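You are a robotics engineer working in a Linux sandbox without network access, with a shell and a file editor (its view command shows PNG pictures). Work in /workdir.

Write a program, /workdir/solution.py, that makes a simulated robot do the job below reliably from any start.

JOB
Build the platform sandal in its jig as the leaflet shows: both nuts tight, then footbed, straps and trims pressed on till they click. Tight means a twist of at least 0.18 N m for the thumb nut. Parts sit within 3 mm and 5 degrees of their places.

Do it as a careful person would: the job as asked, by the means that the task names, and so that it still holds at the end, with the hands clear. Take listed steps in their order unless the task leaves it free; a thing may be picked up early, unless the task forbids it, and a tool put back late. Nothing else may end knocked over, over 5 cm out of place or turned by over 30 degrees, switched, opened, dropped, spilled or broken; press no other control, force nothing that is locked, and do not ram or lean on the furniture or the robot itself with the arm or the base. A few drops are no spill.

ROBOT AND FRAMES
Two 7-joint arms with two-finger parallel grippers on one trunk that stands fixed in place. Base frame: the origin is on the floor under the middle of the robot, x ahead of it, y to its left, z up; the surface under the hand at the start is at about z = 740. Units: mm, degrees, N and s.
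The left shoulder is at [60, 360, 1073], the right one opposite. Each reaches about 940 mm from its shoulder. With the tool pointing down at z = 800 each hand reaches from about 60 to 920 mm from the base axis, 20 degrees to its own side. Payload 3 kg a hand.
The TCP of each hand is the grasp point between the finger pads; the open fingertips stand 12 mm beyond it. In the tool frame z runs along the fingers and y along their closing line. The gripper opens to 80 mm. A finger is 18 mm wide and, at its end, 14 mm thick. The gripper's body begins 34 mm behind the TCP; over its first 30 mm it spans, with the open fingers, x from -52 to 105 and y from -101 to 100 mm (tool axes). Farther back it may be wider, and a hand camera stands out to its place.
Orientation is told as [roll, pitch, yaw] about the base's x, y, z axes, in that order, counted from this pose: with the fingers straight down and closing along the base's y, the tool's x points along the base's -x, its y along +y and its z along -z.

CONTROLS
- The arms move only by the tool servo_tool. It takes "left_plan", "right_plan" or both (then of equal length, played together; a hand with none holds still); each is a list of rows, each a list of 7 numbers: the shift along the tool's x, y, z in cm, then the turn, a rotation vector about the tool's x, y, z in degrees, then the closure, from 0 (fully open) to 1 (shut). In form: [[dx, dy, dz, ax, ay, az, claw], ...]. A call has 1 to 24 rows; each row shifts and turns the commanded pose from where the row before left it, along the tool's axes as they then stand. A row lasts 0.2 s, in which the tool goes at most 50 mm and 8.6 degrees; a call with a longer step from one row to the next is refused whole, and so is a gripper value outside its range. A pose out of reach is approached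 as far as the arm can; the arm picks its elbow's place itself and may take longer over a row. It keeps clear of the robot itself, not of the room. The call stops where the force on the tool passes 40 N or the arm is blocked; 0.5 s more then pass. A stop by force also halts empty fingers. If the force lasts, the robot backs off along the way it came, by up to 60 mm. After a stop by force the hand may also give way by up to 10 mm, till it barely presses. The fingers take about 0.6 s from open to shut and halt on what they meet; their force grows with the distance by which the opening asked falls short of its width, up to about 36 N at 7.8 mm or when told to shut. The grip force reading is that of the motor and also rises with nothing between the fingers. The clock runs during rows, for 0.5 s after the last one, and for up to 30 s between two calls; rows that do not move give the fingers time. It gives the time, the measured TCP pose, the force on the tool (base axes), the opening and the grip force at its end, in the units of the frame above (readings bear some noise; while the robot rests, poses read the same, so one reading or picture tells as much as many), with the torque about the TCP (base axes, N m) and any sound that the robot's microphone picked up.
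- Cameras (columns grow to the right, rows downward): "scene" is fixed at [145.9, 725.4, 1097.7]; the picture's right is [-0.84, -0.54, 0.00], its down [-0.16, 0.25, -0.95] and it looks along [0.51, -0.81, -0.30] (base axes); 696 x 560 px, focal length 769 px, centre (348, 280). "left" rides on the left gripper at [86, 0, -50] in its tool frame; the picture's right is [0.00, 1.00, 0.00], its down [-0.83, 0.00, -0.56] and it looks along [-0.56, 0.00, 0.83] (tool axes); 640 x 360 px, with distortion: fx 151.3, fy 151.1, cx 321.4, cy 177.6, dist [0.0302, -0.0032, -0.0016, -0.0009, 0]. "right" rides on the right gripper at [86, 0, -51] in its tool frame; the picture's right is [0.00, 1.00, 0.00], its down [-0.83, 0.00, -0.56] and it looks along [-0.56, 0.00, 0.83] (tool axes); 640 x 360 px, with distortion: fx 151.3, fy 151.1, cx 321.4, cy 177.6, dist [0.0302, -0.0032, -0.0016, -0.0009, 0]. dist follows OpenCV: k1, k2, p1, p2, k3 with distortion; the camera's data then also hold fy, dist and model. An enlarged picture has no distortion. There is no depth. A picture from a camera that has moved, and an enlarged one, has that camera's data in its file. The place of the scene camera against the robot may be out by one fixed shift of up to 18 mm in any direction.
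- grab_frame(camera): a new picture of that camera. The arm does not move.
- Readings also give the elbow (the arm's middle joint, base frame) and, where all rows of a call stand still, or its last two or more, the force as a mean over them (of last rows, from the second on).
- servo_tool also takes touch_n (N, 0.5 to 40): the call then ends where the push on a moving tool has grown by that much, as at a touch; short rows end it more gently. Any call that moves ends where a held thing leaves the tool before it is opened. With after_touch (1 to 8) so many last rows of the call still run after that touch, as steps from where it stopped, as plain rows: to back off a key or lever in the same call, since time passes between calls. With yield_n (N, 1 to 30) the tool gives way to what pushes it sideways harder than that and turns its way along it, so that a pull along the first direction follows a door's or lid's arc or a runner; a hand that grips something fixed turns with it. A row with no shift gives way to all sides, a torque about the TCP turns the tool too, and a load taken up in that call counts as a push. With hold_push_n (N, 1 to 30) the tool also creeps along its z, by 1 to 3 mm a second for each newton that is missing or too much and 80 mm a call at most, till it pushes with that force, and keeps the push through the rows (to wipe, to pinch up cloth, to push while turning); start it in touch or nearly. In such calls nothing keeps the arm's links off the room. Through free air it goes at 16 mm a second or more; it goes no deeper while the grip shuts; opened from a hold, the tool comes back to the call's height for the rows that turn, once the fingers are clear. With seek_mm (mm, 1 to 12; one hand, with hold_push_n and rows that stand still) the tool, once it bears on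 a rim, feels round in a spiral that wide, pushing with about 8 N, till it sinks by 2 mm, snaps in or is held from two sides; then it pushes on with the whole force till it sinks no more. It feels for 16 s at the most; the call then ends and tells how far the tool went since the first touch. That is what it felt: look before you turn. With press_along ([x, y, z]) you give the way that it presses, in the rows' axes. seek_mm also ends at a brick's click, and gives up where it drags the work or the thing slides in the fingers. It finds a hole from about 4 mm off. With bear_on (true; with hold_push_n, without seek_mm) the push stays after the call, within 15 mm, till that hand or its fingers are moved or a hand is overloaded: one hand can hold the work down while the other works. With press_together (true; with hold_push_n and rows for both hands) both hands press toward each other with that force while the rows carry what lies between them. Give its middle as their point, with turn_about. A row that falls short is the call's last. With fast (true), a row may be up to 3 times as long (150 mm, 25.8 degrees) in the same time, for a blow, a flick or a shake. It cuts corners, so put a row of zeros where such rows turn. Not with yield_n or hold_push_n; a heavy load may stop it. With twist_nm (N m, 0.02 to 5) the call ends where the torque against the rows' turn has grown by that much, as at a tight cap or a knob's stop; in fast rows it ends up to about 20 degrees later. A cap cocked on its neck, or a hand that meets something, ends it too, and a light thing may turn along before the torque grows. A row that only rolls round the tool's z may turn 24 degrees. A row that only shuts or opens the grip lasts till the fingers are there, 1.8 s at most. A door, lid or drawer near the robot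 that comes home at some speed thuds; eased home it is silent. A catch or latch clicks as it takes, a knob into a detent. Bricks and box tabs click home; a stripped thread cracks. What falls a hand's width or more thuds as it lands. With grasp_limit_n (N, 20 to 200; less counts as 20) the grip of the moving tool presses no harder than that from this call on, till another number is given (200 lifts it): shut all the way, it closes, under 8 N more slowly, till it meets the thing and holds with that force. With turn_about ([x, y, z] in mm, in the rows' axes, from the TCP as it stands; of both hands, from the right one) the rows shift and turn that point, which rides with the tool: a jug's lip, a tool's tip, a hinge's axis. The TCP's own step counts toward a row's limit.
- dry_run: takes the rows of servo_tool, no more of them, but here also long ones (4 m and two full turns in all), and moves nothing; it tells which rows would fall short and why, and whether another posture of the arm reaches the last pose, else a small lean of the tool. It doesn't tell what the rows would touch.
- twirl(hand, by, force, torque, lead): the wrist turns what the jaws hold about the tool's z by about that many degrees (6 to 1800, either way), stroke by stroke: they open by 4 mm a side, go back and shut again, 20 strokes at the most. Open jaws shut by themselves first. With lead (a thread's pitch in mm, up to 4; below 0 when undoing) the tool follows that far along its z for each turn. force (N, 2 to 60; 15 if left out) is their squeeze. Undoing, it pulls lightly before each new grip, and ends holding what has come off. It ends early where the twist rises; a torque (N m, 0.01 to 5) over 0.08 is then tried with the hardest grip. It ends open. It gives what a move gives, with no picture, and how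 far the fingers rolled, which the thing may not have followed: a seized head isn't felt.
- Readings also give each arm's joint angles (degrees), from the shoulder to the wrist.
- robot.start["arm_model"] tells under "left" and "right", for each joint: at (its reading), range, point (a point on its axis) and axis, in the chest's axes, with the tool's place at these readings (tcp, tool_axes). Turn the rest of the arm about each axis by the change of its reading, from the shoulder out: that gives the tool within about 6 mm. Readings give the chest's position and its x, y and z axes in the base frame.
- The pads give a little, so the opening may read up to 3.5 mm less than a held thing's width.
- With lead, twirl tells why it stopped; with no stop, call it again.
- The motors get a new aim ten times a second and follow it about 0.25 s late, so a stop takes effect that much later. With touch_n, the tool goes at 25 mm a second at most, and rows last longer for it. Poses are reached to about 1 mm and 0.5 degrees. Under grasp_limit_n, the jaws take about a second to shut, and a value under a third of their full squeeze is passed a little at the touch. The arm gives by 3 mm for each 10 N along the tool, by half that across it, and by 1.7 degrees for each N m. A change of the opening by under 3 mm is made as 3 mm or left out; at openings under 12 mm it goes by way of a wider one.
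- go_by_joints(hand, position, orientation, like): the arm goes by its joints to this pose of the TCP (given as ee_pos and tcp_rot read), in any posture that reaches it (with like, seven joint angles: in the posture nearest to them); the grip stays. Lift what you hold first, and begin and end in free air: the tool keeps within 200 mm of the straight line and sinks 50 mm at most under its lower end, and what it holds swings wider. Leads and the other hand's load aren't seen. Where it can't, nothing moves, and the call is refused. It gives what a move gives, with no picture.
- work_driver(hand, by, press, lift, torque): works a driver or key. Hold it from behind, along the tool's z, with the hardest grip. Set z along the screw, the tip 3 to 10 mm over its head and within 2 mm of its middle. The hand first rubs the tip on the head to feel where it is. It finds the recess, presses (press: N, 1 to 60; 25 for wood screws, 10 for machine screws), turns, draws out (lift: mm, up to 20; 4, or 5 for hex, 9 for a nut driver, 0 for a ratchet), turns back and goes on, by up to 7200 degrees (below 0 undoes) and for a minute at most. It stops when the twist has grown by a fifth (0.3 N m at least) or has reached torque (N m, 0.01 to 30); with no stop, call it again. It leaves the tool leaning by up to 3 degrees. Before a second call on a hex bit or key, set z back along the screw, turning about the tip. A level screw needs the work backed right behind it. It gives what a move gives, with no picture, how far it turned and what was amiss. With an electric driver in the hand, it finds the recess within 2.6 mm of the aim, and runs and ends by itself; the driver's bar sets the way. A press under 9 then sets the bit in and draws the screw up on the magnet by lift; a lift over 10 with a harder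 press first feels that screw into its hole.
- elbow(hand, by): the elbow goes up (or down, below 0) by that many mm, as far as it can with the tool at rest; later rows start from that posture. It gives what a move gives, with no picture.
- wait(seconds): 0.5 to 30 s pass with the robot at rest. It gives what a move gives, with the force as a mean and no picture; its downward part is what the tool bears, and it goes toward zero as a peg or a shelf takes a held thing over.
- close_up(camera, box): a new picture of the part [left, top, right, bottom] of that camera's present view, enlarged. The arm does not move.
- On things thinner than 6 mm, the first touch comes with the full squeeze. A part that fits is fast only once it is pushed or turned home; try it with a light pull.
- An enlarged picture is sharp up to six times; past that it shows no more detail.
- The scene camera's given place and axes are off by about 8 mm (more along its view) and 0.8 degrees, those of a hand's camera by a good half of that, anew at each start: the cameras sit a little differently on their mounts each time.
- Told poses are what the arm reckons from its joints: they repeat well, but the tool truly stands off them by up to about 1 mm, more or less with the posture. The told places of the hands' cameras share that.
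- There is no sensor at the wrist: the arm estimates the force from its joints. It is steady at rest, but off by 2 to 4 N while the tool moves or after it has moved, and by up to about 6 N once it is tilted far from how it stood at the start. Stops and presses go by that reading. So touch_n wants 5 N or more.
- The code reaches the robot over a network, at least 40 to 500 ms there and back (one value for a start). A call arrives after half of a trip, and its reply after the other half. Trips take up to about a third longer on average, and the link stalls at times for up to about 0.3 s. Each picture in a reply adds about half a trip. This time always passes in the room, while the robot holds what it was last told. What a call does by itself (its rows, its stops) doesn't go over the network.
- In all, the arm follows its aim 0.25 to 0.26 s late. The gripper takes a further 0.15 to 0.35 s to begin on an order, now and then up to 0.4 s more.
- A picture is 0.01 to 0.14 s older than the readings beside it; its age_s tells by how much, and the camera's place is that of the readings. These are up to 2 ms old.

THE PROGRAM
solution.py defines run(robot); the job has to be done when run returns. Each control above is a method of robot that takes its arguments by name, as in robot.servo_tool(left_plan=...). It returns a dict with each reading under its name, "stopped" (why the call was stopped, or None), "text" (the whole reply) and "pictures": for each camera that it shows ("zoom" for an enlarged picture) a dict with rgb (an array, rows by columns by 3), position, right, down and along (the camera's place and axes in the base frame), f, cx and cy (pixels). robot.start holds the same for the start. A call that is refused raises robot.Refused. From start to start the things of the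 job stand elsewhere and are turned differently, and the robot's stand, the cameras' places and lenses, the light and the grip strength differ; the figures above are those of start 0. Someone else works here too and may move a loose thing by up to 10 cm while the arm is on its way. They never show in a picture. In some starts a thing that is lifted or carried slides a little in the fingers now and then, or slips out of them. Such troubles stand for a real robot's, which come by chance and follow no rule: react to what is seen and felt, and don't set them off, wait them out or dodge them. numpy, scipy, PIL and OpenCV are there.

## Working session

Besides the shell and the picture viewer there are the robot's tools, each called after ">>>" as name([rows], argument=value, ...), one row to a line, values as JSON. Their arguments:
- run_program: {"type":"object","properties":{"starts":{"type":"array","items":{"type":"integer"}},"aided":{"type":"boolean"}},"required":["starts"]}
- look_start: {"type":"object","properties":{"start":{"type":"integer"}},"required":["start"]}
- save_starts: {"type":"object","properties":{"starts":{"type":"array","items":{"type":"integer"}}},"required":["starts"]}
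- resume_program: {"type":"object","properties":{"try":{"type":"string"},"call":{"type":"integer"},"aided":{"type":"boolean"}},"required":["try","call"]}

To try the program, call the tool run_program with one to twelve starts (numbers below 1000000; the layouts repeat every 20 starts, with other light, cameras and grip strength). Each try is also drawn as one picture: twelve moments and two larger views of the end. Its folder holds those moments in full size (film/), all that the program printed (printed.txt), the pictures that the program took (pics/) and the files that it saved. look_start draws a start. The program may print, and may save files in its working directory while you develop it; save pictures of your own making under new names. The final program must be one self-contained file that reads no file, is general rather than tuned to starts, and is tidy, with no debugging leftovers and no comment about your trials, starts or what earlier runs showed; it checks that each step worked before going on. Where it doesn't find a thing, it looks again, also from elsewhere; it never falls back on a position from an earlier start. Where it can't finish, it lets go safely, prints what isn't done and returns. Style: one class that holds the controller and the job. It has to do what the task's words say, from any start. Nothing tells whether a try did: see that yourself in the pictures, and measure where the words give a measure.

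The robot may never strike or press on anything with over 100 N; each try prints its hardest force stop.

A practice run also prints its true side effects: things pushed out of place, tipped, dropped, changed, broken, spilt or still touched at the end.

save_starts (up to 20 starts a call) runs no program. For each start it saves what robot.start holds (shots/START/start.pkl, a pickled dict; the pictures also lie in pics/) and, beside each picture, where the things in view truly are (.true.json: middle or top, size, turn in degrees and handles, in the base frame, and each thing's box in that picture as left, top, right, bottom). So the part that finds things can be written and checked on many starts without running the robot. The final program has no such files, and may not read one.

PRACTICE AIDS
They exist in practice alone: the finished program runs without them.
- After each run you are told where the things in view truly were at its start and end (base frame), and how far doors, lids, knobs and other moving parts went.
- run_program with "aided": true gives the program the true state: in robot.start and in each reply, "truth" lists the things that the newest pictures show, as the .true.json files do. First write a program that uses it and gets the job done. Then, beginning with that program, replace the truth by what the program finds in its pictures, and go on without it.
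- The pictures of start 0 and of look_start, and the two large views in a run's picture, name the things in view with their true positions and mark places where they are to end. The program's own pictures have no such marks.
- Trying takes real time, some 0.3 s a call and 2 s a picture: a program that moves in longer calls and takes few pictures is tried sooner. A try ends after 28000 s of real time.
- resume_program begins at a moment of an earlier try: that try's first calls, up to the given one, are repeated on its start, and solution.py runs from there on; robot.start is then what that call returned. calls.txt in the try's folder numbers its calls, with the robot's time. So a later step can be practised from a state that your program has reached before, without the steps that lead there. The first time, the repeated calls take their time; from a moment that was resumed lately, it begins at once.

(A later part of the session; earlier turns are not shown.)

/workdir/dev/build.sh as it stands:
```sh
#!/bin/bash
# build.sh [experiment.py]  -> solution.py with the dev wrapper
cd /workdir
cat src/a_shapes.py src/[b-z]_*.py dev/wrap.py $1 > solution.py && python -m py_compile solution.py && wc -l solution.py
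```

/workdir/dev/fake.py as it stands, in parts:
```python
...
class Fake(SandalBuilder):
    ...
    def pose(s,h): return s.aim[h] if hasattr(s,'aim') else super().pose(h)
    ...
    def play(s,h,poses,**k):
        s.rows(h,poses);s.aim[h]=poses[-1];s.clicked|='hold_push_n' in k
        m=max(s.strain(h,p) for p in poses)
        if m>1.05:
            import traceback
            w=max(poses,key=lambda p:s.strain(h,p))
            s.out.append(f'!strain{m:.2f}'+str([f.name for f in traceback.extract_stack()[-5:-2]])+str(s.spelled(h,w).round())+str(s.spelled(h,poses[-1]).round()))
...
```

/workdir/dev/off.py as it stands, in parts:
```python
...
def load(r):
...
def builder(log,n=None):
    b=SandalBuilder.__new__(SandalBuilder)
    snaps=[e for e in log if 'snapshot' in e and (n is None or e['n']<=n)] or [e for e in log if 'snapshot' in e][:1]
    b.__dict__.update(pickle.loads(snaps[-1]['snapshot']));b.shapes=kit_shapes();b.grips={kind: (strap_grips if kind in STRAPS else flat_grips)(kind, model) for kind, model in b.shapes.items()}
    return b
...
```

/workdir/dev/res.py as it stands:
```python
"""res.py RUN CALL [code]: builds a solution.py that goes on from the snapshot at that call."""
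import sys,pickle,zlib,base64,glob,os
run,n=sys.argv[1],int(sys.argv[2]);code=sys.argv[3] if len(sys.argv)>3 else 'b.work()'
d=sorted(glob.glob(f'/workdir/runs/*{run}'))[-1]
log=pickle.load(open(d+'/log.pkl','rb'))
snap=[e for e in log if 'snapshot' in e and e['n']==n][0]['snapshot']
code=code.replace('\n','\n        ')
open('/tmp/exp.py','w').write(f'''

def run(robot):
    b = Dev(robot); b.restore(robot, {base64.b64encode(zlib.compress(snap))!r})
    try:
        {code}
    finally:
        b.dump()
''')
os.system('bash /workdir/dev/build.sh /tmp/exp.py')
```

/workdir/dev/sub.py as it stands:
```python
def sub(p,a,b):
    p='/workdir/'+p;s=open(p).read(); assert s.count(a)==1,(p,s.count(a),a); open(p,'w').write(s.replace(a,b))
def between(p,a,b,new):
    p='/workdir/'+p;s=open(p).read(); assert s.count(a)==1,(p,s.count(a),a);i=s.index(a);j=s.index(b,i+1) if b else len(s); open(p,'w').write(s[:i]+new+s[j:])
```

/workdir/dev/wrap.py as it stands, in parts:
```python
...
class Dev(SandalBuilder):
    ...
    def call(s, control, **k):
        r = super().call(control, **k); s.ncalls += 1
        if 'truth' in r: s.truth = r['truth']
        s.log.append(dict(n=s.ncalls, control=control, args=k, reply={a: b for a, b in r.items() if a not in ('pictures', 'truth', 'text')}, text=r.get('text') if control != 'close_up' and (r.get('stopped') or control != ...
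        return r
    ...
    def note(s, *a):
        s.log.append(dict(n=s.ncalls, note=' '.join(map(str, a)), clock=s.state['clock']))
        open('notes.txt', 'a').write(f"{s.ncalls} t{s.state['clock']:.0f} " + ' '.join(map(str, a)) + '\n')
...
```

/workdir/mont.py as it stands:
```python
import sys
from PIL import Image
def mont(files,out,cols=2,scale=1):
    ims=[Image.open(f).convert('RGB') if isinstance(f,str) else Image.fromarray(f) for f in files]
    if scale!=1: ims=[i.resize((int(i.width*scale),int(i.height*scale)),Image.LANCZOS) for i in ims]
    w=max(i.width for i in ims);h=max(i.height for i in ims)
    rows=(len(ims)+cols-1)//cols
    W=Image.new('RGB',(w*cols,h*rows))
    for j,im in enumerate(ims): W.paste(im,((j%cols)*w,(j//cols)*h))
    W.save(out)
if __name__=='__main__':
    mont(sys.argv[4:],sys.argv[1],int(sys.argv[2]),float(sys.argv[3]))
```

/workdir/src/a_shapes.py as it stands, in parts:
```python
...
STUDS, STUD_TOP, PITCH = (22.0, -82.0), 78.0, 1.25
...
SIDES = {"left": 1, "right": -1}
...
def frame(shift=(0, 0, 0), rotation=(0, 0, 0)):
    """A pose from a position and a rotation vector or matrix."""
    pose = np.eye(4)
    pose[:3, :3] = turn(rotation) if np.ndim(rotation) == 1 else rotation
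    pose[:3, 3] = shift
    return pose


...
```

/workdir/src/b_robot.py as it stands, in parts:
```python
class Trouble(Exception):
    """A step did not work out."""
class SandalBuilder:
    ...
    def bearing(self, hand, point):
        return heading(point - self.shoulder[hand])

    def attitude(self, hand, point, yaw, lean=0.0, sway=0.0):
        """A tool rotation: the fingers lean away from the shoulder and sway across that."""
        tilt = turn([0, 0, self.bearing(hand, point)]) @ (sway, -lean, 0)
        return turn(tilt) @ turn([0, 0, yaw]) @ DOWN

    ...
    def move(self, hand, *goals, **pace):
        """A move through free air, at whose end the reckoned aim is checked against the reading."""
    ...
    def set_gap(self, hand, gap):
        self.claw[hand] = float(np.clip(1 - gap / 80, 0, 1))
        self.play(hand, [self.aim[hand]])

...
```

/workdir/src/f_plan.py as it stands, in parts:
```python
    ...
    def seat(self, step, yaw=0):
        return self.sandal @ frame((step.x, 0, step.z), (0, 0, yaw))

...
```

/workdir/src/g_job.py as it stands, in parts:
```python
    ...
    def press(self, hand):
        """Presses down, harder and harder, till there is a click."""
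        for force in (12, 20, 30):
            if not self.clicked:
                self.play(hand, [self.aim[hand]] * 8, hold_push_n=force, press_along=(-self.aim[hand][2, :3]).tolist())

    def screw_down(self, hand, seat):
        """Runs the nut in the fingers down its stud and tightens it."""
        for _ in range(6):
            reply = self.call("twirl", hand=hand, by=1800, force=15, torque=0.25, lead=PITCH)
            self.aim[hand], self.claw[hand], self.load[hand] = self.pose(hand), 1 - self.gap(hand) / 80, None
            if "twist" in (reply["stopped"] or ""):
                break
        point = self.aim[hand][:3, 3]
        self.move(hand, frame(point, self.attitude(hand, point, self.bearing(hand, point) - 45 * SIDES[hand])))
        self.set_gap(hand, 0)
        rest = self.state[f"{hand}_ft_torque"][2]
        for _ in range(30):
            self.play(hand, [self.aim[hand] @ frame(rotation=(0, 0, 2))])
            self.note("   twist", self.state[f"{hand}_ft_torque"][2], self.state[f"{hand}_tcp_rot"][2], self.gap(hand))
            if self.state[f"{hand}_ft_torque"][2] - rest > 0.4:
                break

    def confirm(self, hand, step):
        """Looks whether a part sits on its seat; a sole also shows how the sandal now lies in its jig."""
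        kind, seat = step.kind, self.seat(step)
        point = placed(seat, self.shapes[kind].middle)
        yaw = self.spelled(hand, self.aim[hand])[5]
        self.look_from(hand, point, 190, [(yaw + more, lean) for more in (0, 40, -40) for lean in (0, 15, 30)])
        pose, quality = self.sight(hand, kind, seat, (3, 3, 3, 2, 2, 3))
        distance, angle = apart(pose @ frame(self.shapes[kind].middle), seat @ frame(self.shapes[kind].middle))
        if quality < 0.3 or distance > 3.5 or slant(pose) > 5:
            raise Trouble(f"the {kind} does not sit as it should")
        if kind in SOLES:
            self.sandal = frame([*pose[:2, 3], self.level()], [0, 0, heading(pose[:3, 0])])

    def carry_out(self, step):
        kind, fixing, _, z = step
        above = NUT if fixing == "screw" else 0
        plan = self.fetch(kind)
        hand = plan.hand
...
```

View /workdir/pics/a.png

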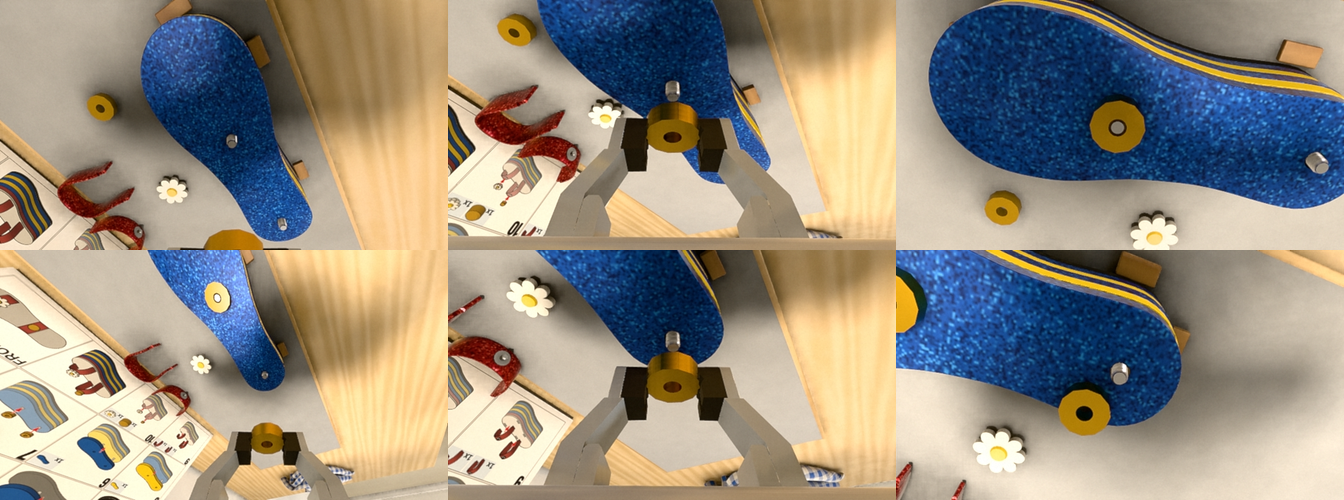

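```bash
cd /workdir && grep -B14 -A8 "twirl" runs/007_start10/solution.py | cut -c1-250 | tail -30; cut -c1-220 runs/007_start10/printed.txt | tail -32; cd dev; python - <<'E'
from off import *
log,V=load('016_start0');b=builder(log,302);print(b.bias)
for e in log:
    if e.get('control')=='servo_tool' and e['n'] in(257,259,261,262,312,314,316,317): r=e['reply'];print(e['n'],r['right_ee_pos'],r['right_tcp_rot'],r['right_ft_force'],np.round(np.sum(e['args']['right_plan'],0)[:3]*10,1),len(e['args']['right_plan']))
E
```

```text
            r=b.move(h,P+[0,0,768+12*k],step=5,touch_n=20);b.show(h,'down')
            b.setgrip(h,0.1)
            b.move(h,P+[0,0,900])
            if k in(1,4): b.move(h,[480,330*sg,950],[0,0,0])
            print([t['centre'] for t in b.truth()['platform layer']])
        for h,sg,sx in(('right',-1,22),('left',1,-82)):
            N=[t for t in T['thumb nut'] if (t['centre'][1]-o[1])*sg>0][0];L=np.array([*N['centre'][:2],0])
            b.grip[h]=0.45
            b.move(h,L+[0,0,860],[0,0,0]);b.move(h,L+[0,0,763],step=20);b.setgrip(h,1);b.show(h,'grip')
            b.move(h,L+[0,0,860]);b.zoom(h,b.p(h),50,'nut')
            P=o+[0,-sx,0]
            b.move(h,P+[0,0,850]);b.zoom(h,b.p(h)-[0,0,15],50,'nut')
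            b.move(h,P+[0,0,830],step=2,touch_n=5);b.show(h,'touch');b.zoom(h,b.p(h)-[0,0,15],50,'nut')
            for i in range(3):
                r=b.call('twirl',hand=h,by=1800,force=15,torque=0.25,lead=1.25);b.show(h,'twirl');print([l for l in r['text'].split('\n') if not l.startswith(('left_','right_','chest'))])
                b.zoom(h,b.p(h)-[0,0,15],50,'nut')
                print([t['centre'] for t in b.truth()['thumb nut']])
                if b.p(h)[2]<832.5 or r['stopped']: break
            b.yaw[h][0]=b.st[h+'_tcp_rot'][2];b.grip[h]=0.45
            b.move(h,P+[0,0,900]);b.move(h,[480,330*sg,950],[0,0,0])
    finally:
        b.save();print(time.time()-t0)
[[580.0, -31.0, 788.0], [580.0, -31.0, 776.0], [579.0, -29.0, 764.0], [655.0, 150.0, 756.0], [655.0, 370.0, 756.0]]
grip t 72.1 p [617.4, 149.7, 763.9] r [0.3, -0.2, -0.2] F [-1.1, -0.2, 0.0] T [-0.15, -0.04, 0.01] w 56.2 31.5 stop  []
above t 77.5 p [580.6, 8.2, 846.1] r [0.4, -0.1, -90.1] F [-0.6, 0.3, -0.9] T [-0.12, -0.05, 0.22] w 56.2 32.2 stop  []
down t 79.9 p [580.4, 7.2, 807.7] r [0.2, 0.1, -90.1] F [-1.7, 1.9, 8.3] T [-0.17, -0.15, 0.1] w 56.2 32.6 stop  []
[[581.0, -31.0, 788.0], [580.0, -31.0, 776.0], [579.0, -29.0, 764.0], [581.0, -30.0, 800.0], [655.0, 370.0, 756.0]]
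grip t 91.0 p [617.0, 370.4, 763.5] r [0.2, 0.0, -0.1] F [-0.4, -0.2, 0.3] T [-0.08, 0.06, 0.03] w 56.2 31.8 stop  []
above t 96.2 p [579.8, 8.3, 846.4] r [0.1, 0.1, -89.9] F [-0.7, -0.3, 1.0] T [-0.31, -0.04, 0.18] w 56.2 31.5 stop  []
down t 98.2 p [580.5, 8.1, 819.4] r [0.1, -0.1, -90.3] F [-1.4, 0.9, 6.9] T [0.05, -0.17, 0.15] w 56.2 31.9 stop  []
[[581.0, -31.0, 788.0], [580.0, -31.0, 776.0], [579.0, -29.0, 764.0], [581.0, -31.0, 800.0], [580.0, -30.0, 812.0]]
grip t 110.3 p [677.1, -117.0, 766.8] r [0.4, 1.1, -0.2] F [-0.4, 1.2, 8.4] T [-0.18, 0.86, 0.13] w 24.8 32.0 stop  []
touch t 115.3 p [581.2, -52.4, 842.0] r [0.2, 0.0, 0.1] F [-0.3, -0.8, -0.6] T [0.07, -0.12, 0.1] w 24.8 31.9 stop stopped in row 7 (right hand): the force on the tool changed by as much as  []
twirl t 177.9 p [580.0, -53.2, 839.5] r [0.3, 0.0, -100.3] F [0.6, 1.3, 0.2] T [-0.12, 0.09, 0.05] w 39.0 0.1 stop  [('fingers rolled', 1000.0), ('strokes', 7)]
['clock: 177.9', 'fingers rolled: 1000.0', 'strokes: 7']
[[697.0, 66.0, 755.0], [580.0, -52.0, 827.0]]
twirl t 240.4 p [580.0, -52.4, 837.0] r [0.6, 0.1, -101.1] F [-1.4, 0.3, -0.5] T [-0.04, -0.15, 0.04] w 39.0 0.2 stop  [('fingers rolled', 900.0), ('strokes', 6)]
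['clock: 240.4', 'fingers rolled: 900.0', 'strokes: 6']
[[697.0, 66.0, 755.0], [580.0, -53.0, 824.0]]
twirl t 276.9 p [579.8, -52.6, 836.8] r [-0.1, -0.3, 9.2] F [-0.5, 0.1, 0.9] T [0.05, 0.16, 0.19] w 39.5 0.2 stop the twist at the wrist rose to the torque asked for [('fingers rolled', 300.0), ('strokes', 4)]
['clock: 276.9', 'fingers rolled: 300.0', 'strokes: 4', 'stopped: the twist at the wrist rose to the torque asked for']
[[697.0, 66.0, 755.0], [580.0, -53.0, 823.0]]
grip t 286.7 p [696.8, 65.6, 767.2] r [-0.3, 1.2, -0.1] F [-1.1, 1.3, 11.4] T [-0.2, 0.96, 0.0] w 24.5 31.3 stop  []
touch t 291.8 p [580.3, 51.9, 842.5] r [-0.1, 0.4, 0.0] F [0.9, 0.0, -0.3] T [-0.11, 0.28, 0.26] w 24.5 32.5 stop stopped in row 6 (left hand): the force on the tool changed by as much as w []
twirl t 357.7 p [579.4, 53.5, 838.3] r [-0.5, -0.1, 99.5] F [-0.9, -0.1, -0.8] T [-0.26, 0.05, -0.01] w 38.5 0.0 stop  [('fingers rolled', 1160.0), ('strokes', 7)]
['clock: 357.7', 'fingers rolled: 1160.0', 'strokes: 7']
[[579.0, 53.0, 826.0], [579.0, -51.0, 823.0]]
twirl t 419.7 p [579.6, 52.8, 835.4] r [-0.4, 0.3, 109.0] F [-0.6, 0.0, -0.7] T [-0.19, -0.05, -0.12] w 37.5 0.1 stop  [('fingers rolled', 890.0), ('strokes', 6)]
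['clock: 419.7', 'fingers rolled: 890.0', 'strokes: 6']
[[579.0, 53.0, 823.0], [579.0, -51.0, 823.0]]
twirl t 445.6 p [579.7, 52.8, 835.2] r [0.6, 0.2, -164.2] F [-1.1, -0.1, -0.3] T [-0.11, -0.06, 0.17] w 36.5 0.1 stop the twist at the wrist rose to the torque asked for [('fingers rolled', 150.0), ('strokes', 3)]
['clock: 445.6', 'fingers rolled: 150.0', 'strokes: 3', 'stopped: the twist at the wrist rose to the torque asked for']
[[580.0, 53.0, 823.0], [579.0, -51.0, 823.0]]
803.6607630252838
{'left': array([-0.4, -0. ,  0.4]), 'right': array([ 0.4,  0. , -0.4])}
257 [579.4, -99.9, 943.0] [-0.2, -0.3, 60.5] [1.7, 0.2, -0.8] [ 114.8  -79.4 -148.1] 12
259 [579.8, -99.9, 857.8] [-0.6, -0.4, 60.1] [1.5, -0.2, -0.9] [ 0.4  1.2 85.1] 2
261 [578.7, -98.9, 847.0] [-0.6, -0.4, 60.1] [1.5, -0.2, -0.2] [-0.2  0.4 11.2] 3
262 [578.5, -98.9, 843.2] [-0.6, -0.4, 60.1] [1.3, 0.0, 0.1] [ 0.1 -0.1  6.1] 2
312 [579.7, 3.3, 942.5] [-0.4, 0.4, 60.6] [0.9, -0.6, -0.6] [-179.5   44.1 -147.2] 12
314 [580.0, 2.5, 858.1] [-0.4, 0.3, 59.6] [0.9, -1.0, 0.5] [ 0.1 -1.  85. ] 2
316 [580.5, 1.6, 846.0] [-1.0, -0.2, 59.6] [2.1, -0.8, 1.2] [-0.2 -0.  11.4] 3
317 [579.7, 2.6, 843.2] [-1.0, -0.1, 59.6] [2.4, -0.8, 1.6] [-0.1  0.2  5.9] 2
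```

```bash
cd /workdir/dev && sed -n '1p;316p' ../runs/016_start0/calls.txt; python - <<'E'
from sub import *
sub('dev/res.py',"snap=[e for e in log if 'snapshot' in e and e['n']==n][0]['snapshot']","snap=[e for e in log if 'snapshot' in e and e['n']<=n][-1]['snapshot'];print('snapshot at',pickle.loads(snap)['ncalls'])")
sub('dev/res.py',"    try:\n        {code}","    b.ncalls = {n}\n    try:\n        {code}")
E
python res.py 016_start0 316 "h='right';b.aim[h]=b.pose(h);b.claw[h]=1;T=b.aim[h].copy();T[:2,3]=[580.5,2.0]
def show(t,r=None): print(t,b.pose(h)[:3,3],b.state[h+'_ft_force'],b.state[h+'_ft_torque'][2],b.gap(h),(b.state['stopped'] or '')[:150],b.state.get('heard'),[t['centre'] for t in b.truth if 'nut' in t['name'] and t['centre'][1]>-50])
for off in [(0,0),(2,0),(0,-1.5),(-3,0)]:
    G=frame([*off,0])@T
    b.move(h,raised(G,6));b.move(h,G);b.feel(h,raised(G,-10),6,stride=4);show(f'{off} feel')
    b.play(h,[b.aim[h]]*8,hold_push_n=5);show('  push')
    b.play(h,[b.aim[h]]*4,hold_push_n=8,seek_mm=3);show('  seek')
    b.feel(h,raised(b.aim[h],8),8);b.shoot(h,[b.pose(h)[:3,3]],40);show('  up')
b.move(h,T);b.feel(h,raised(T,-10),6,stride=4);show('feel')
for k in range(6):
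    b.play(h,[b.aim[h]@frame(rotation=(0,0,5*j)) for j in range(1,7)],hold_push_n=5);show('turn')
b.shoot(h,[b.pose(h)[:3,3]],40);show('')
b.feel(h,raised(b.aim[h],5),8);b.shoot(h,[b.pose(h)[:3,3]],40);show('  up');print([t['centre'] for t in b.truth if 'layer' in t['name']])"
```

```text
1 2.0 s servo_tool
316 602.8 s servo_tool
1330 solution.py
snapshot at 302
```

>>> resume_program(try="016_start0", call=316, aided=true)

```text
start 0: the program ran to its end; ended at 684 s after 39 calls; force stops 0; side effects: sandal nut2 is still touched; picture: runs/017_start0/film.png
truly, at the start (base frame, mm): platform layer middle [655.0, 210.0, 756.0], turned 0.0 degrees; platform layer middle [655.0, -260.0, 756.0], turned 0.0 degrees; platform layer middle [655.0, -370.0, 756.0], turned 0.0 degrees; platform layer middle [655.0, 100.0, 756.0], turned 0.0 degrees; platform layer middle [655.0, 320.0, 756.0], turned 0.0 degrees; thumb nut middle [690.0, 10.0, 755.0], turned 90.0 degrees; thumb nut middle [690.0, -170.0, 755.0], turned 90.0 degrees; sandal footbed middle [655.0, -480.0, 758.0], turned 0.0 degrees; toe strap middle [796.0, -20.0, 763.0], turned -24.0 degrees; instep strap middle [773.0, -100.0, 763.0], turned -179.0 degrees; daisy trim middle [690.0, -52.0, 758.0], turned 90.0 degrees; strap button middle [646.0, -154.0, 757.0], turned 84.0 degrees; sandal outsole middle [580.0, -80.0, 789.0], turned -90.0 degrees; sandal project board middle [655.0, -80.0, 748.0], turned -90.0 degrees; napkin middle [640.0, 511.0, 756.0], its own corners [[776.0, 510.0, 741.0], [677.0, 470.0, 742.0], [550.0, 572.0, 741.0], [656.0, 633.0, 741.0]], 31% lying open
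truly, at the end (base frame, mm): platform layer middle [579.0, -80.0, 788.0], turned -90.0 degrees; platform layer middle [580.0, -80.0, 776.0], turned -90.0 degrees; platform layer middle [580.0, -80.0, 764.0], turned -90.0 degrees; platform layer middle [579.0, -80.0, 800.0], turned -90.0 degrees; platform layer middle [579.0, -80.0, 812.0], turned -90.0 degrees; thumb nut middle [579.0, -102.0, 823.0], turned -24.0 degrees; thumb nut middle [581.0, 2.0, 836.0], turned 172.0 degrees; sandal footbed middle [655.0, -480.0, 758.0], turned 0.0 degrees; toe strap middle [796.0, -20.0, 763.0], turned -68.0 degrees; instep strap middle [773.0, -100.0, 763.0], turned -177.0 degrees; daisy trim middle [690.0, -52.0, 758.0], turned 90.0 degrees; strap button middle [656.0, -297.0, 757.0], turned 176.0 degrees; sandal outsole middle [579.0, -80.0, 789.0], turned -90.0 degrees; sandal project board middle [655.0, -80.0, 748.0], turned -90.0 degrees; napkin middle [640.0, 511.0, 756.0], its own corners [[776.0, 510.0, 741.0], [677.0, 470.0, 742.0], [550.0, 572.0, 741.0], [656.0, 633.0, 741.0]], 31% lying open; sandal leaflet middle [925.0, -80.0, 873.0], turned -90.0 degrees
e None [[579.0, 2.0, 830.0]]
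  up [577.8   1.2 844.8] [1.6, -0.3, -0.3] 0.07 23.2 stopped in row 2 (right hand): the force on the tool changed by as much as was asked; the commanded pose now lies on the row's line, as far along as t None [[579.0, 1.0, 834.0]]
(0, -1.5) feel [580.8   0.1 842.8] [1.2, -0.1, -0.3] 0.08 23.2 stopped in row 3 (right hand): the force on the tool changed by as much as was asked; the commanded pose now lies on the row's line, as far along as t None [[582.0, 0.0, 833.0]]
  push [581.    0.3 842.8] [-0.3, -1.1, 3.9] 0.1 23.2  None [[582.0, 0.0, 833.0]]
  seek [579.9   2.1 840.6] [-0.9, -0.6, 1.0] 0.0 23.2 stopped in row 4 (right hand): it sank and bears again, or is held from two sides; the commanded pose is now the measured one None [[581.0, 2.0, 830.0]]
  up [581.    2.2 848.8] [0.4, -0.4, -0.3] 0.01 23.2  None [[581.0, 2.0, 838.0]]
(-3, 0) feel [577.5   2.3 842.8] [1.7, -0.7, 0.0] 0.0 23.2 stopped in row 3 (right hand): the force on the tool changed by as much as was asked; the commanded pose now lies on the row's line, as far along as t None [[579.0, 2.0, 833.0]]
  push [578.1   2.4 840.8] [1.0, -1.4, 4.4] 0.04 23.2  None [[579.0, 2.0, 830.0]]
  seek [577.6   1.6 840.9] [1.4, -1.3, 0.4] -0.05 23.2 stopped in row 4 (right hand): it sank and bears again, or is held from two sides; the commanded pose is now the measured one None [[579.0, 2.0, 830.0]]
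  up [577.5   1.7 848.4] [2.0, -1.2, -0.8] -0.08 23.2  None [[579.0, 2.0, 838.0]]
feel [580.4   1.7 843. ] [1.6, -1.5, 0.4] 0.1 23.2 stopped in row 3 (right hand): the force on the tool changed by as much as was asked; the commanded pose now lies on the row's line, as far along as t None [[582.0, 2.0, 833.0]]
turn [581.2   1.6 842.9] [1.6, -1.4, 5.4] -0.01 23.2  None [[583.0, 1.0, 833.0]]
turn [581.3   1.7 843. ] [2.1, -1.6, 5.9] -0.06 23.2  None [[583.0, 1.0, 833.0]]
turn [581.1   2.1 843.1] [2.5, -1.3, 3.0] 0.19 23.2  None [[582.0, 1.0, 833.0]]
turn [581.1   2.  843.1] [2.2, -0.6, 3.4] 0.09 23.2  None [[582.0, 1.0, 833.0]]
turn [581.2   1.6 843.1] [0.0, -1.2, 6.1] -0.05 23.2  None [[582.0, 1.0, 833.0]]
turn [580.9   2.5 843. ] [0.4, 0.1, 3.1] 0.02 23.2  None [[581.0, 2.0, 833.0]]
 [580.9   2.5 843. ] [0.4, 0.1, 3.1] 0.02 23.2  None [[581.0, 1.0, 833.0]]
  up [580.5   2.5 846.1] [1.2, 0.4, -0.4] -0.07 23.2  None [[581.0, 2.0, 836.0]]
[[579.0, -80.0, 788.0], [580.0, -80.0, 776.0], [580.0, -80.0, 764.0], [579.0, -80.0, 800.0], [579.0, -80.0, 812.0]]
calls 355 clock 683.9 real 230 cpu 1
```

```bash
cd /workdir && head -8 runs/017_start0/printed.txt | cut -c1-260; cd dev; python - <<'E'
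from off import *
log,V=load('017_start0')
for e in log:
    if 'seek_mm' in e.get('args',{}): r=e['reply'];print(r['clock'],{k:v for k,v in r.items() if not k.startswith(('left','right','chest')) and k!='stopped'})
print([e['reply']['clock'] for e in log if 'reply' in e][:12])
E
```

```text
(0, 0) feel [580.2   2.1 842.8] [1.9, -0.9, 0.9] 0.0 23.2 stopped in row 3 (right hand): the force on the tool changed by as much as was asked; the commanded pose now lies on the row's line, as far along as t None [[582.0, 3.0, 833.0]]
  push [579.6   2.3 840.6] [0.1, -1.5, 3.5] -0.03 23.2  None [[581.0, 2.0, 830.0]]
  seek [578.5   1.7 840.6] [1.4, -0.4, 0.9] 0.04 23.2 stopped in row 4 (right hand): it sank and bears again, or is held from two sides; the commanded pose is now the measured one None [[579.0, 1.0, 830.0]]
  up [578.8   1.3 848.8] [1.8, -0.4, -0.6] -0.01 23.2  None [[580.0, 1.0, 838.0]]
(2, 0) feel [582.5   1.9 842.9] [1.2, -0.1, 0.5] 0.08 23.2 stopped in row 3 (right hand): the force on the tool changed by as much as was asked; the commanded pose now lies on the row's line, as far along as t None [[584.0, 1.0, 833.0]]
  push [582.7   2.  842.9] [0.3, -0.9, 4.5] 0.08 23.2  None [[584.0, 1.0, 833.0]]
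  seek [578.2   2.6 840.6] [0.1, 0.2, 1.0] 0.04 23.2 stopped in row 4 (right hand): it sank and bears again, or is held from two sides; the commanded pose is now the measured one None [[579.0, 2.0, 830.0]]
  up [577.8   1.2 844.8] [1.6, -0.3, -0.3] 0.07 23.2 stopped in row 2 (right hand): the force on the tool changed by as much as was asked; the commanded pose now lies on the row's line, as far along as t None [[579.0, 1.0, 834.0]]
614.9 {'clock': 614.9, 'the right tool went since the first touch': [-1.7, -0.6, -0.2], 'stopped in row 4 (right hand)': 'it sank and bears again, or is held from two sides; the commanded pose is now the measured one'}
634.6 {'clock': 634.6, 'the right tool went since the first touch': [-4.6, 0.7, -2.2], 'stopped in row 4 (right hand)': 'it sank and bears again, or is held from two sides; the commanded pose is now the measured one'}
653.6 {'clock': 653.6, 'the right tool went since the first touch': [-1.2, 1.7, -2.2], 'stopped in row 4 (right hand)': 'it sank and bears again, or is held from two sides; the commanded pose is now the measured one'}
666.4 {'clock': 666.4, 'the right tool went since the first touch': [-0.5, -0.9, 0.0], 'stopped in row 4 (right hand)': 'it sank and bears again, or is held from two sides; the commanded pose is now the measured one'}Traceback (most recent call last):
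  File "<stdin>", line 5, in <module>
KeyError: 'clock'
```

```bash
cd /workdir/dev; python res.py 016_start0 265 "h='right';b.aim[h]=b.pose(h);b.claw[h]=1-b.gap(h)/80
def show(t):
    b.shoot(h,[b.pose(h)[:3,3]],40);s=b.state
    print(t,b.pose(h)[:3,3],s[h+'_tcp_rot'][2],s[h+'_ft_force'],s[h+'_ft_torque'][2],b.gap(h),s[h+'_gripper_force'],(s['stopped'] or '')[:60],s.get('heard') or '',[t['yaw'] for t in b.truth if t['centre'][2]>810 and t['name'][-3:] in('nut','yer')])
show('start');point=b.aim[h][:3,3]
b.move(h, frame(point, b.attitude(h, point, b.bearing(h, point) - 45 * SIDES[h])));show('turned');b.set_gap(h,0);show('shut')
for k in range(14):
    b.play(h,[b.aim[h]@frame(rotation=(0,0,4))]);show('turn')
b.set_gap(h,36);show('open')
for tq in (0.3,0.5):
    r=b.call('twirl',hand=h,by=120,force=60,torque=tq,lead=0.01);print(r['fingers rolled'],r['strokes']);show(f'twirl{tq}')"
```

```text
1328 solution.py
snapshot at 246
```

>>> resume_program(try="016_start0", call=265, aided=true)

```text
start 0: the program ran to its end; ended at 604 s after 39 calls; force stops 0; side effects: none; picture: runs/018_start0/film.png
truly, at the start (base frame, mm): platform layer middle [655.0, 210.0, 756.0], turned 0.0 degrees; platform layer middle [655.0, -260.0, 756.0], turned 0.0 degrees; platform layer middle [655.0, -370.0, 756.0], turned 0.0 degrees; platform layer middle [655.0, 100.0, 756.0], turned 0.0 degrees; platform layer middle [655.0, 320.0, 756.0], turned 0.0 degrees; thumb nut middle [690.0, 10.0, 755.0], turned 90.0 degrees; thumb nut middle [690.0, -170.0, 755.0], turned 90.0 degrees; sandal footbed middle [655.0, -480.0, 758.0], turned 0.0 degrees; toe strap middle [796.0, -20.0, 763.0], turned -24.0 degrees; instep strap middle [773.0, -100.0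, 763.0], turned -179.0 degrees; daisy trim middle [690.0, -52.0, 758.0], turned 90.0 degrees; strap button middle [646.0, -154.0, 757.0], turned 84.0 degrees; sandal outsole middle [580.0, -80.0, 789.0], turned -90.0 degrees; sandal project board middle [655.0, -80.0, 748.0], turned -90.0 degrees; napkin middle [640.0, 511.0, 756.0], its own corners [[776.0, 510.0, 741.0], [677.0, 470.0, 742.0], [550.0, 572.0, 741.0], [656.0, 633.0, 741.0]], 31% lying open
truly, at the end (base frame, mm): platform layer middle [580.0, -80.0, 788.0], turned -91.0 degrees; platform layer middle [580.0, -80.0, 776.0], turned -90.0 degrees; platform layer middle [580.0, -80.0, 764.0], turned -91.0 degrees; platform layer middle [580.0, -80.0, 800.0], turned -91.0 degrees; platform layer middle [580.0, -80.0, 812.0], turned -91.0 degrees; thumb nut middle [580.0, -103.0, 823.0], turned -25.0 degrees; thumb nut middle [690.0, -170.0, 755.0], turned 90.0 degrees; sandal footbed middle [655.0, -480.0, 758.0], turned 0.0 degrees; toe strap middle [796.0, -20.0, 763.0], turned -64.0 degrees; instep strap middle [773.0, -100.0, 763.0], turned -177.0 degrees; daisy trim middle [690.0, -52.0, 758.0], turned 90.0 degrees; strap button middle [656.0, -297.0, 757.0], turned 176.0 degrees; sandal outsole middle [580.0, -81.0, 789.0], turned -91.0 degrees; sandal project board middle [655.0, -80.0, 748.0], turned -90.0 degrees; napkin middle [640.0, 511.0, 756.0], its own corners [[776.0, 510.0, 741.0], [677.0, 470.0, 742.0], [550.0, 572.0, 741.0], [656.0, 633.0, 741.0]], 31% lying open; sandal leaflet middle [925.0, -80.0, 873.0], turned -90.0 degrees
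start [ 579.  -101.7  836.1] 10.4 [0.9, -0.9, -0.6] -0.03 37.2 0.0 the twist at the wrist rose to the torque asked for  [-90.0, -13.0]
turned [ 579.1 -101.8  836.5] 71.7 [1.7, -1.5, 0.3] 0.07 37.2 0.1   [-90.0, -13.0]
shut [ 579.  -101.7  836.6] 71.4 [0.2, -1.3, 1.0] 0.11 24.3 35.9   [-90.0, -13.0]
turn [ 578.9 -102.1  836.5] 67.5 [0.5, -1.6, 1.1] 0.05 24.3 35.9   [-90.0, -13.0]
turn [ 578.9 -102.   836.5] 63.5 [2.5, -0.7, 1.0] 0.01 23.9 36.0   [-90.0, -13.0]
turn [ 578.7 -102.1  836.5] 59.0 [0.3, -0.3, 0.4] -0.16 23.6 35.4   [-90.0, -13.0]
turn [ 578.7 -102.   836.5] 55.7 [1.0, 0.4, -0.4] 0.13 23.2 36.0   [-90.0, -13.0]
turn [ 578.8 -102.1  836.5] 51.9 [2.0, -0.2, -0.2] 0.3 23.2 35.9   [-91.0, -15.0]
turn [ 578.7 -102.1  836.5] 48.2 [1.4, -0.1, 0.0] 0.44 23.2 35.8   [-91.0, -18.0]
turn [ 578.7 -102.   836.4] 44.1 [2.1, -1.0, -0.4] 0.5 23.2 36.1   [-91.0, -21.0]
turn [ 578.7 -102.   836.4] 40.4 [2.1, -1.0, 0.2] 0.56 23.2 35.7   [-91.0, -24.0]
turn [ 578.7 -101.9  836.4] 36.2 [2.8, -0.4, -0.4] 0.32 23.6 36.3   [-91.0, -24.0]
turn [ 578.8 -101.8  836.4] 32.2 [2.9, -0.7, -0.2] 0.25 23.9 35.2   [-91.0, -24.0]
turn [ 578.7 -101.8  836.4] 28.0 [2.0, 0.0, 0.0] 0.22 24.3 36.0   [-91.0, -24.0]
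turn [ 578.8 -101.9  836.4] 23.9 [2.3, 0.3, -0.4] 0.27 24.7 35.9   [-91.0, -24.0]
turn [ 578.7 -101.7  836.4] 19.5 [1.4, 0.6, 0.2] 0.22 24.7 35.8   [-91.0, -25.0]
turn [ 578.8 -101.8  836.4] 15.4 [1.4, -0.2, 0.3] 0.16 24.3 36.3   [-91.0, -25.0]
open [ 578.8 -101.8  836.4] 15.3 [1.4, -0.1, 0.2] 0.02 36.5 0.1   [-91.0, -25.0]
12.0 2
twirl0.3 [ 578.5 -101.9  836.1] -4.5 [0.4, -1.2, 0.5] 0.07 38.4 0.1 the twist at the wrist rose to the torque asked for  [-91.0, -25.0]
120.0 3
twirl0.5 [ 578.1 -102.   836.5] -4.2 [1.8, -1.0, 0.1] 0.13 37.2 0.1   [-91.0, -25.0]
calls 304 clock 603.3 real 234 cpu 1
```

```bash
cd /workdir; cut -c1-170 runs/018_start0/printed.txt
```

```text
start [ 579.  -101.7  836.1] 10.4 [0.9, -0.9, -0.6] -0.03 37.2 0.0 the twist at the wrist rose to the torque asked for  [-90.0, -13.0]
turned [ 579.1 -101.8  836.5] 71.7 [1.7, -1.5, 0.3] 0.07 37.2 0.1   [-90.0, -13.0]
shut [ 579.  -101.7  836.6] 71.4 [0.2, -1.3, 1.0] 0.11 24.3 35.9   [-90.0, -13.0]
turn [ 578.9 -102.1  836.5] 67.5 [0.5, -1.6, 1.1] 0.05 24.3 35.9   [-90.0, -13.0]
turn [ 578.9 -102.   836.5] 63.5 [2.5, -0.7, 1.0] 0.01 23.9 36.0   [-90.0, -13.0]
turn [ 578.7 -102.1  836.5] 59.0 [0.3, -0.3, 0.4] -0.16 23.6 35.4   [-90.0, -13.0]
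turn [ 578.7 -102.   836.5] 55.7 [1.0, 0.4, -0.4] 0.13 23.2 36.0   [-90.0, -13.0]
turn [ 578.8 -102.1  836.5] 51.9 [2.0, -0.2, -0.2] 0.3 23.2 35.9   [-91.0, -15.0]
turn [ 578.7 -102.1  836.5] 48.2 [1.4, -0.1, 0.0] 0.44 23.2 35.8   [-91.0, -18.0]
turn [ 578.7 -102.   836.4] 44.1 [2.1, -1.0, -0.4] 0.5 23.2 36.1   [-91.0, -21.0]
turn [ 578.7 -102.   836.4] 40.4 [2.1, -1.0, 0.2] 0.56 23.2 35.7   [-91.0, -24.0]
turn [ 578.7 -101.9  836.4] 36.2 [2.8, -0.4, -0.4] 0.32 23.6 36.3   [-91.0, -24.0]
turn [ 578.8 -101.8  836.4] 32.2 [2.9, -0.7, -0.2] 0.25 23.9 35.2   [-91.0, -24.0]
turn [ 578.7 -101.8  836.4] 28.0 [2.0, 0.0, 0.0] 0.22 24.3 36.0   [-91.0, -24.0]
turn [ 578.8 -101.9  836.4] 23.9 [2.3, 0.3, -0.4] 0.27 24.7 35.9   [-91.0, -24.0]
turn [ 578.7 -101.7  836.4] 19.5 [1.4, 0.6, 0.2] 0.22 24.7 35.8   [-91.0, -25.0]
turn [ 578.8 -101.8  836.4] 15.4 [1.4, -0.2, 0.3] 0.16 24.3 36.3   [-91.0, -25.0]
open [ 578.8 -101.8  836.4] 15.3 [1.4, -0.1, 0.2] 0.02 36.5 0.1   [-91.0, -25.0]
12.0 2
twirl0.3 [ 578.5 -101.9  836.1] -4.5 [0.4, -1.2, 0.5] 0.07 38.4 0.1 the twist at the wrist rose to the torque asked for  [-91.0, -25.0]
120.0 3
twirl0.5 [ 578.1 -102.   836.5] -4.2 [1.8, -1.0, 0.1] 0.13 37.2 0.1   [-91.0, -25.0]
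calls 304 clock 603.3 real 234 cpu 1
```

```bash
cd /workdir/dev && python - <<'E'
from sub import *
between('src/g_job.py','    def screw_down(','    def confirm(','''    def screw_down(self, hand, seat):
        """Finds the stud with the nut in the fingers, runs the nut down and tightens it."""
        for _ in range(3):
            felt = self.play(hand, [self.aim[hand]] * 4, hold_push_n=8, seek_mm=3)
            self.note("   seek", felt, self.pose(hand) @ self.load[hand].pose[:, 3] - seat[:, 3])
            if "sank" in (felt or ""):
                break
        else:
            raise Trouble("the nut did not find its stud")
        self.load[hand] = None
        for _ in range(7):
            stopped = self.call("twirl", hand=hand, by=1800, force=15, torque=0.25, lead=PITCH)["stopped"] or ""
            self.aim[hand], self.claw[hand] = self.pose(hand), 1 - self.gap(hand) / 80
            self.note("   twirl", stopped, self.pose(hand)[:3, 3])
            if "nothing" in stopped:
                raise Trouble("the nut came off its stud")
            if "twist" in stopped and self.tighten(hand):
                return
        raise Trouble("the nut did not get tight")

    def tighten(self, hand):
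        """Turns the nut with the hardest grip, at most till the fingers slip over a corner; tells whether it is tight."""
        point = self.aim[hand][:3, 3]
        self.move(hand, frame(point, self.attitude(hand, point, self.bearing(hand, point) - 45 * SIDES[hand])))
        gap, rest, twists = self.gap(hand), self.state[f"{hand}_ft_torque"][2], [0.0]
        self.set_gap(hand, 0)
        while len(twists) < 20 and twists[-1] < 0.45:
            self.play(hand, [self.aim[hand] @ frame(rotation=(0, 0, 4))])
            twists.append(self.state[f"{hand}_ft_torque"][2] - rest)
        self.note("   twists", np.round(twists, 2).tolist())
        self.set_gap(hand, gap)
        return np.sort(twists)[-2:].mean() > 0.25

''')
sub('src/g_job.py','if quality < 0.3 or distance > 3.5','if quality < 0.5 or distance > 3.5')
sub('src/g_job.py','''                self.play(hand, [self.aim[hand]] * 8, hold_push_n=force, press_along=(-self.aim[hand][2, :3]).tolist())
''','''                self.play(hand, [self.aim[hand]] * 8, hold_push_n=force, press_along=(-self.aim[hand][2, :3]).tolist())
                self.note("   press", force, self.pose(hand)[:3, 3], self.state[f"{hand}_ft_force"], self.state.get("heard"))
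''')
E
python res.py 016_start0 316 "h='right';b.aim[h]=b.pose(h);b.claw[h]=1;step=STEPS[6]
b.parts=[p for p in b.parts if p.kind!='nut'];b.load[h]=SimpleNamespace(kind='nut',pose=inverse(frame((0,0,15),DOWN)),gap=38,width=23.2)
b.feel(h,raised(b.aim[h],-6),6,stride=4);b.screw_down(h,b.seat(step));b.let_go(h,38);b.confirm(h,step);b.done+=1;b.work()"
```

```text
1337 solution.py
snapshot at 302
```

>>> resume_program(try="016_start0", call=316, aided=true)

```text
start 0: the program ran to its end; ended at 1026 s after 184 calls; force stops 0; side effects: none; picture: runs/019_start0/film.png
truly, at the start (base frame, mm): platform layer middle [655.0, 210.0, 756.0], turned 0.0 degrees; platform layer middle [655.0, -260.0, 756.0], turned 0.0 degrees; platform layer middle [655.0, -370.0, 756.0], turned 0.0 degrees; platform layer middle [655.0, 100.0, 756.0], turned 0.0 degrees; platform layer middle [655.0, 320.0, 756.0], turned 0.0 degrees; thumb nut middle [690.0, 10.0, 755.0], turned 90.0 degrees; thumb nut middle [690.0, -170.0, 755.0], turned 90.0 degrees; sandal footbed middle [655.0, -480.0, 758.0], turned 0.0 degrees; toe strap middle [796.0, -20.0, 763.0], turned -24.0 degrees; instep strap middle [773.0, -100.0, 763.0], turned -179.0 degrees; daisy trim middle [690.0, -52.0, 758.0], turned 90.0 degrees; strap button middle [646.0, -154.0, 757.0], turned 84.0 degrees; sandal outsole middle [580.0, -80.0, 789.0], turned -90.0 degrees; sandal project board middle [655.0, -80.0, 748.0], turned -90.0 degrees; napkin middle [640.0, 511.0, 756.0], its own corners [[776.0, 510.0, 741.0], [677.0, 470.0, 742.0], [550.0, 572.0, 741.0], [656.0, 633.0, 741.0]], 31% lying open
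truly, at the end (base frame, mm): platform layer middle [580.0, -79.0, 788.0], turned -91.0 degrees; platform layer middle [580.0, -79.0, 776.0], turned -91.0 degrees; platform layer middle [581.0, -79.0, 764.0], turned -91.0 degrees; platform layer middle [580.0, -79.0, 800.0], turned -91.0 degrees; platform layer middle [580.0, -79.0, 812.0], turned -91.0 degrees; thumb nut middle [580.0, -102.0, 823.0], turned -25.0 degrees; thumb nut middle [581.0, 2.0, 823.0], turned -35.0 degrees; sandal footbed middle [580.0, -80.0, 827.0], turned -90.0 degrees; toe strap middle [796.0, -20.0, 763.0], turned -97.0 degrees; instep strap middle [773.0, -100.0, 763.0], turned -179.0 degrees; daisy trim middle [690.0, -52.0, 758.0], turned 90.0 degrees; strap button middle [656.0, -297.0, 757.0], turned 176.0 degrees; napkin middle [640.0, 511.0, 756.0], its own corners [[776.0, 510.0, 741.0], [677.0, 470.0, 742.0], [550.0, 572.0, 741.0], [656.0, 633.0, 741.0]], 31% lying open; blue t-shirt middle [680.0, -695.0, 776.0], its own corners (two of the hem, then the upper outer ends) [[675.0, -616.0, 745.0], [683.0, -688.0, 745.0], [581.0, -744.0, 745.0], [756.0, -640.0, 745.0]], the middle of its top edge [657.0, -779.0, 749.0], 20% lying open; laundry tub middle [670.0, -692.0, 785.0], turned 0.0 degrees; sandal outsole middle [580.0, -80.0, 789.0], turned -91.0 degrees
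   NO CLICK
the right arm did not get through (out of reach)
no footbed was found
no footbed was found
calls 500 clock 1026.2 real 1059 cpu 18
```

```bash
cd /workdir; cut -c1-200 runs/019_start0/notes.txt | head -120
```

```text
317 t605   feel 6 True [-1.1  0.2  1.1] [1.1, -1.1, 1.4] None
318 t611    seek stopped in row 4 (right hand): it sank and bears again, or is held from two sides; the commanded pose is now the measured one [ 0.3 -2.1  7.4  0. ]
319 t676    twirl  [580.1   2.1 837.9]
320 t739    twirl  [579.9   2.6 834.8]
321 t775    twirl the twist at the wrist rose to the torque asked for [579.6   2.  833.7]
336 t790    twists [0.0, 0.34, 0.34, 0.32, 0.27, 0.22, 0.26, 0.19, -0.03, 0.07, -0.05, 0.06, 0.28, 0.45]
342 t795   sight nut q0.90 [ 0.6 -1.4  1.1] [ 0.3 -0.6 -1.5]
342 t795 STEP 7 footbed
345 t800   inspect [0.85, 0.86] [2.1 0.  0.7] [ 0.3 -0.6 -0.2]
347 t801   inspect [0.84, 0.84] [-0.3 -0.2 -0. ] [-0.1 -0.   0.1]
348 t804   feel 10 False [ 0.5 -1.1 -0.8] [1.6, -1.0, -0.1] None
348 t804 drag footbed right
349 t806   feel 5 True [ 0.7 -0.8  3.6] [1.5, -0.5, 0.1] None
352 t812   inspect [0.84, 0.84] [ 0.5 -0.6 -0.4] [ 0.  -0.  -1.8]
356 t821   inspect [0.97, 0.97] [0.8 0.2 0.1] [0.  0.2 0.1]
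358 t823   inspect [0.95, 0.95] [0.  0.3 0. ] [-0.1  0.1 -0.2]
359 t826   feel 10 False [-0.1  0.1 -0.4] [1.4, -0.9, -0.7] None
359 t826 take footbed right w 57 [ 625. -402.  765.   -0.    0.  178.] cost 3.1
362 t829   load q0.89 [ 0.4 -0.1 -0.6] [-0.1  0.   0.1] gap 55.5
364 t834   load q0.88 [0.1 0.3 0.1] [-0.3 -0.  -0.2] gap 55.5
366 t837   feel 6 True [ 0.1  0.3 11.6] [0.9, -1.1, 0.4] None
369 t839   load q0.89 [-0.  0.  0.] [-0.1 -0.3 -0. ] gap 55.5
371 t842   feel 6 True [-0.3  0.  11.8] [2.7, -0.3, 1.0] None
374 t845   load q0.88 [ 0.   0.  -0.1] [ 0.  -0.3  0. ] gap 55.5
376 t848   feel 6 True [ 0.6 -0.1  4.2] [2.3, -0.5, 0.2] None
377 t851    press 12 [581.3 -47.8 834.6] [-1.6, -3.0, 11.1] None
378 t853    press 20 [581.5 -47.6 834.1] [-3.8, -4.1, 19.0] None
379 t856    press 30 [581.3 -47.7 832.1] [-4.9, -5.2, 28.7] None
381 t860 RECOVER ['carry_out', 'carry_out', 'let_go', 'move'] the right arm did not get through (out of reach)
428 t914 survey [('but', 653, -296, 755, 0.83), ('dai', 689, -51, 757, 0.77), ('ins', 770, -101, 764, 0.65), ('toe', 784, -27, 782, 0.44)]
428 t914 STEP 7 footbed
428 t914 RECOVER ['work', 'carry_out', 'carry_out', 'fetch'] no footbed was found
462 t965 survey [('dai', 690, -52, 757, 0.75), ('but', 653, -296, 755, 0.7), ('toe', 795, -20, 764, 0.69), ('ins', 774, -100, 763, 0.68)]
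462 t965 STEP 7 footbed
462 t965 RECOVER ['work', 'carry_out', 'carry_out', 'fetch'] no footbed was found
498 t1019 survey [('dai', 689, -52, 757, 0.73), ('ins', 773, -100, 763, 0.65), ('toe', 795, -21, 763, 0.64), ('but', 654, -293, 755, 0.6)]
```

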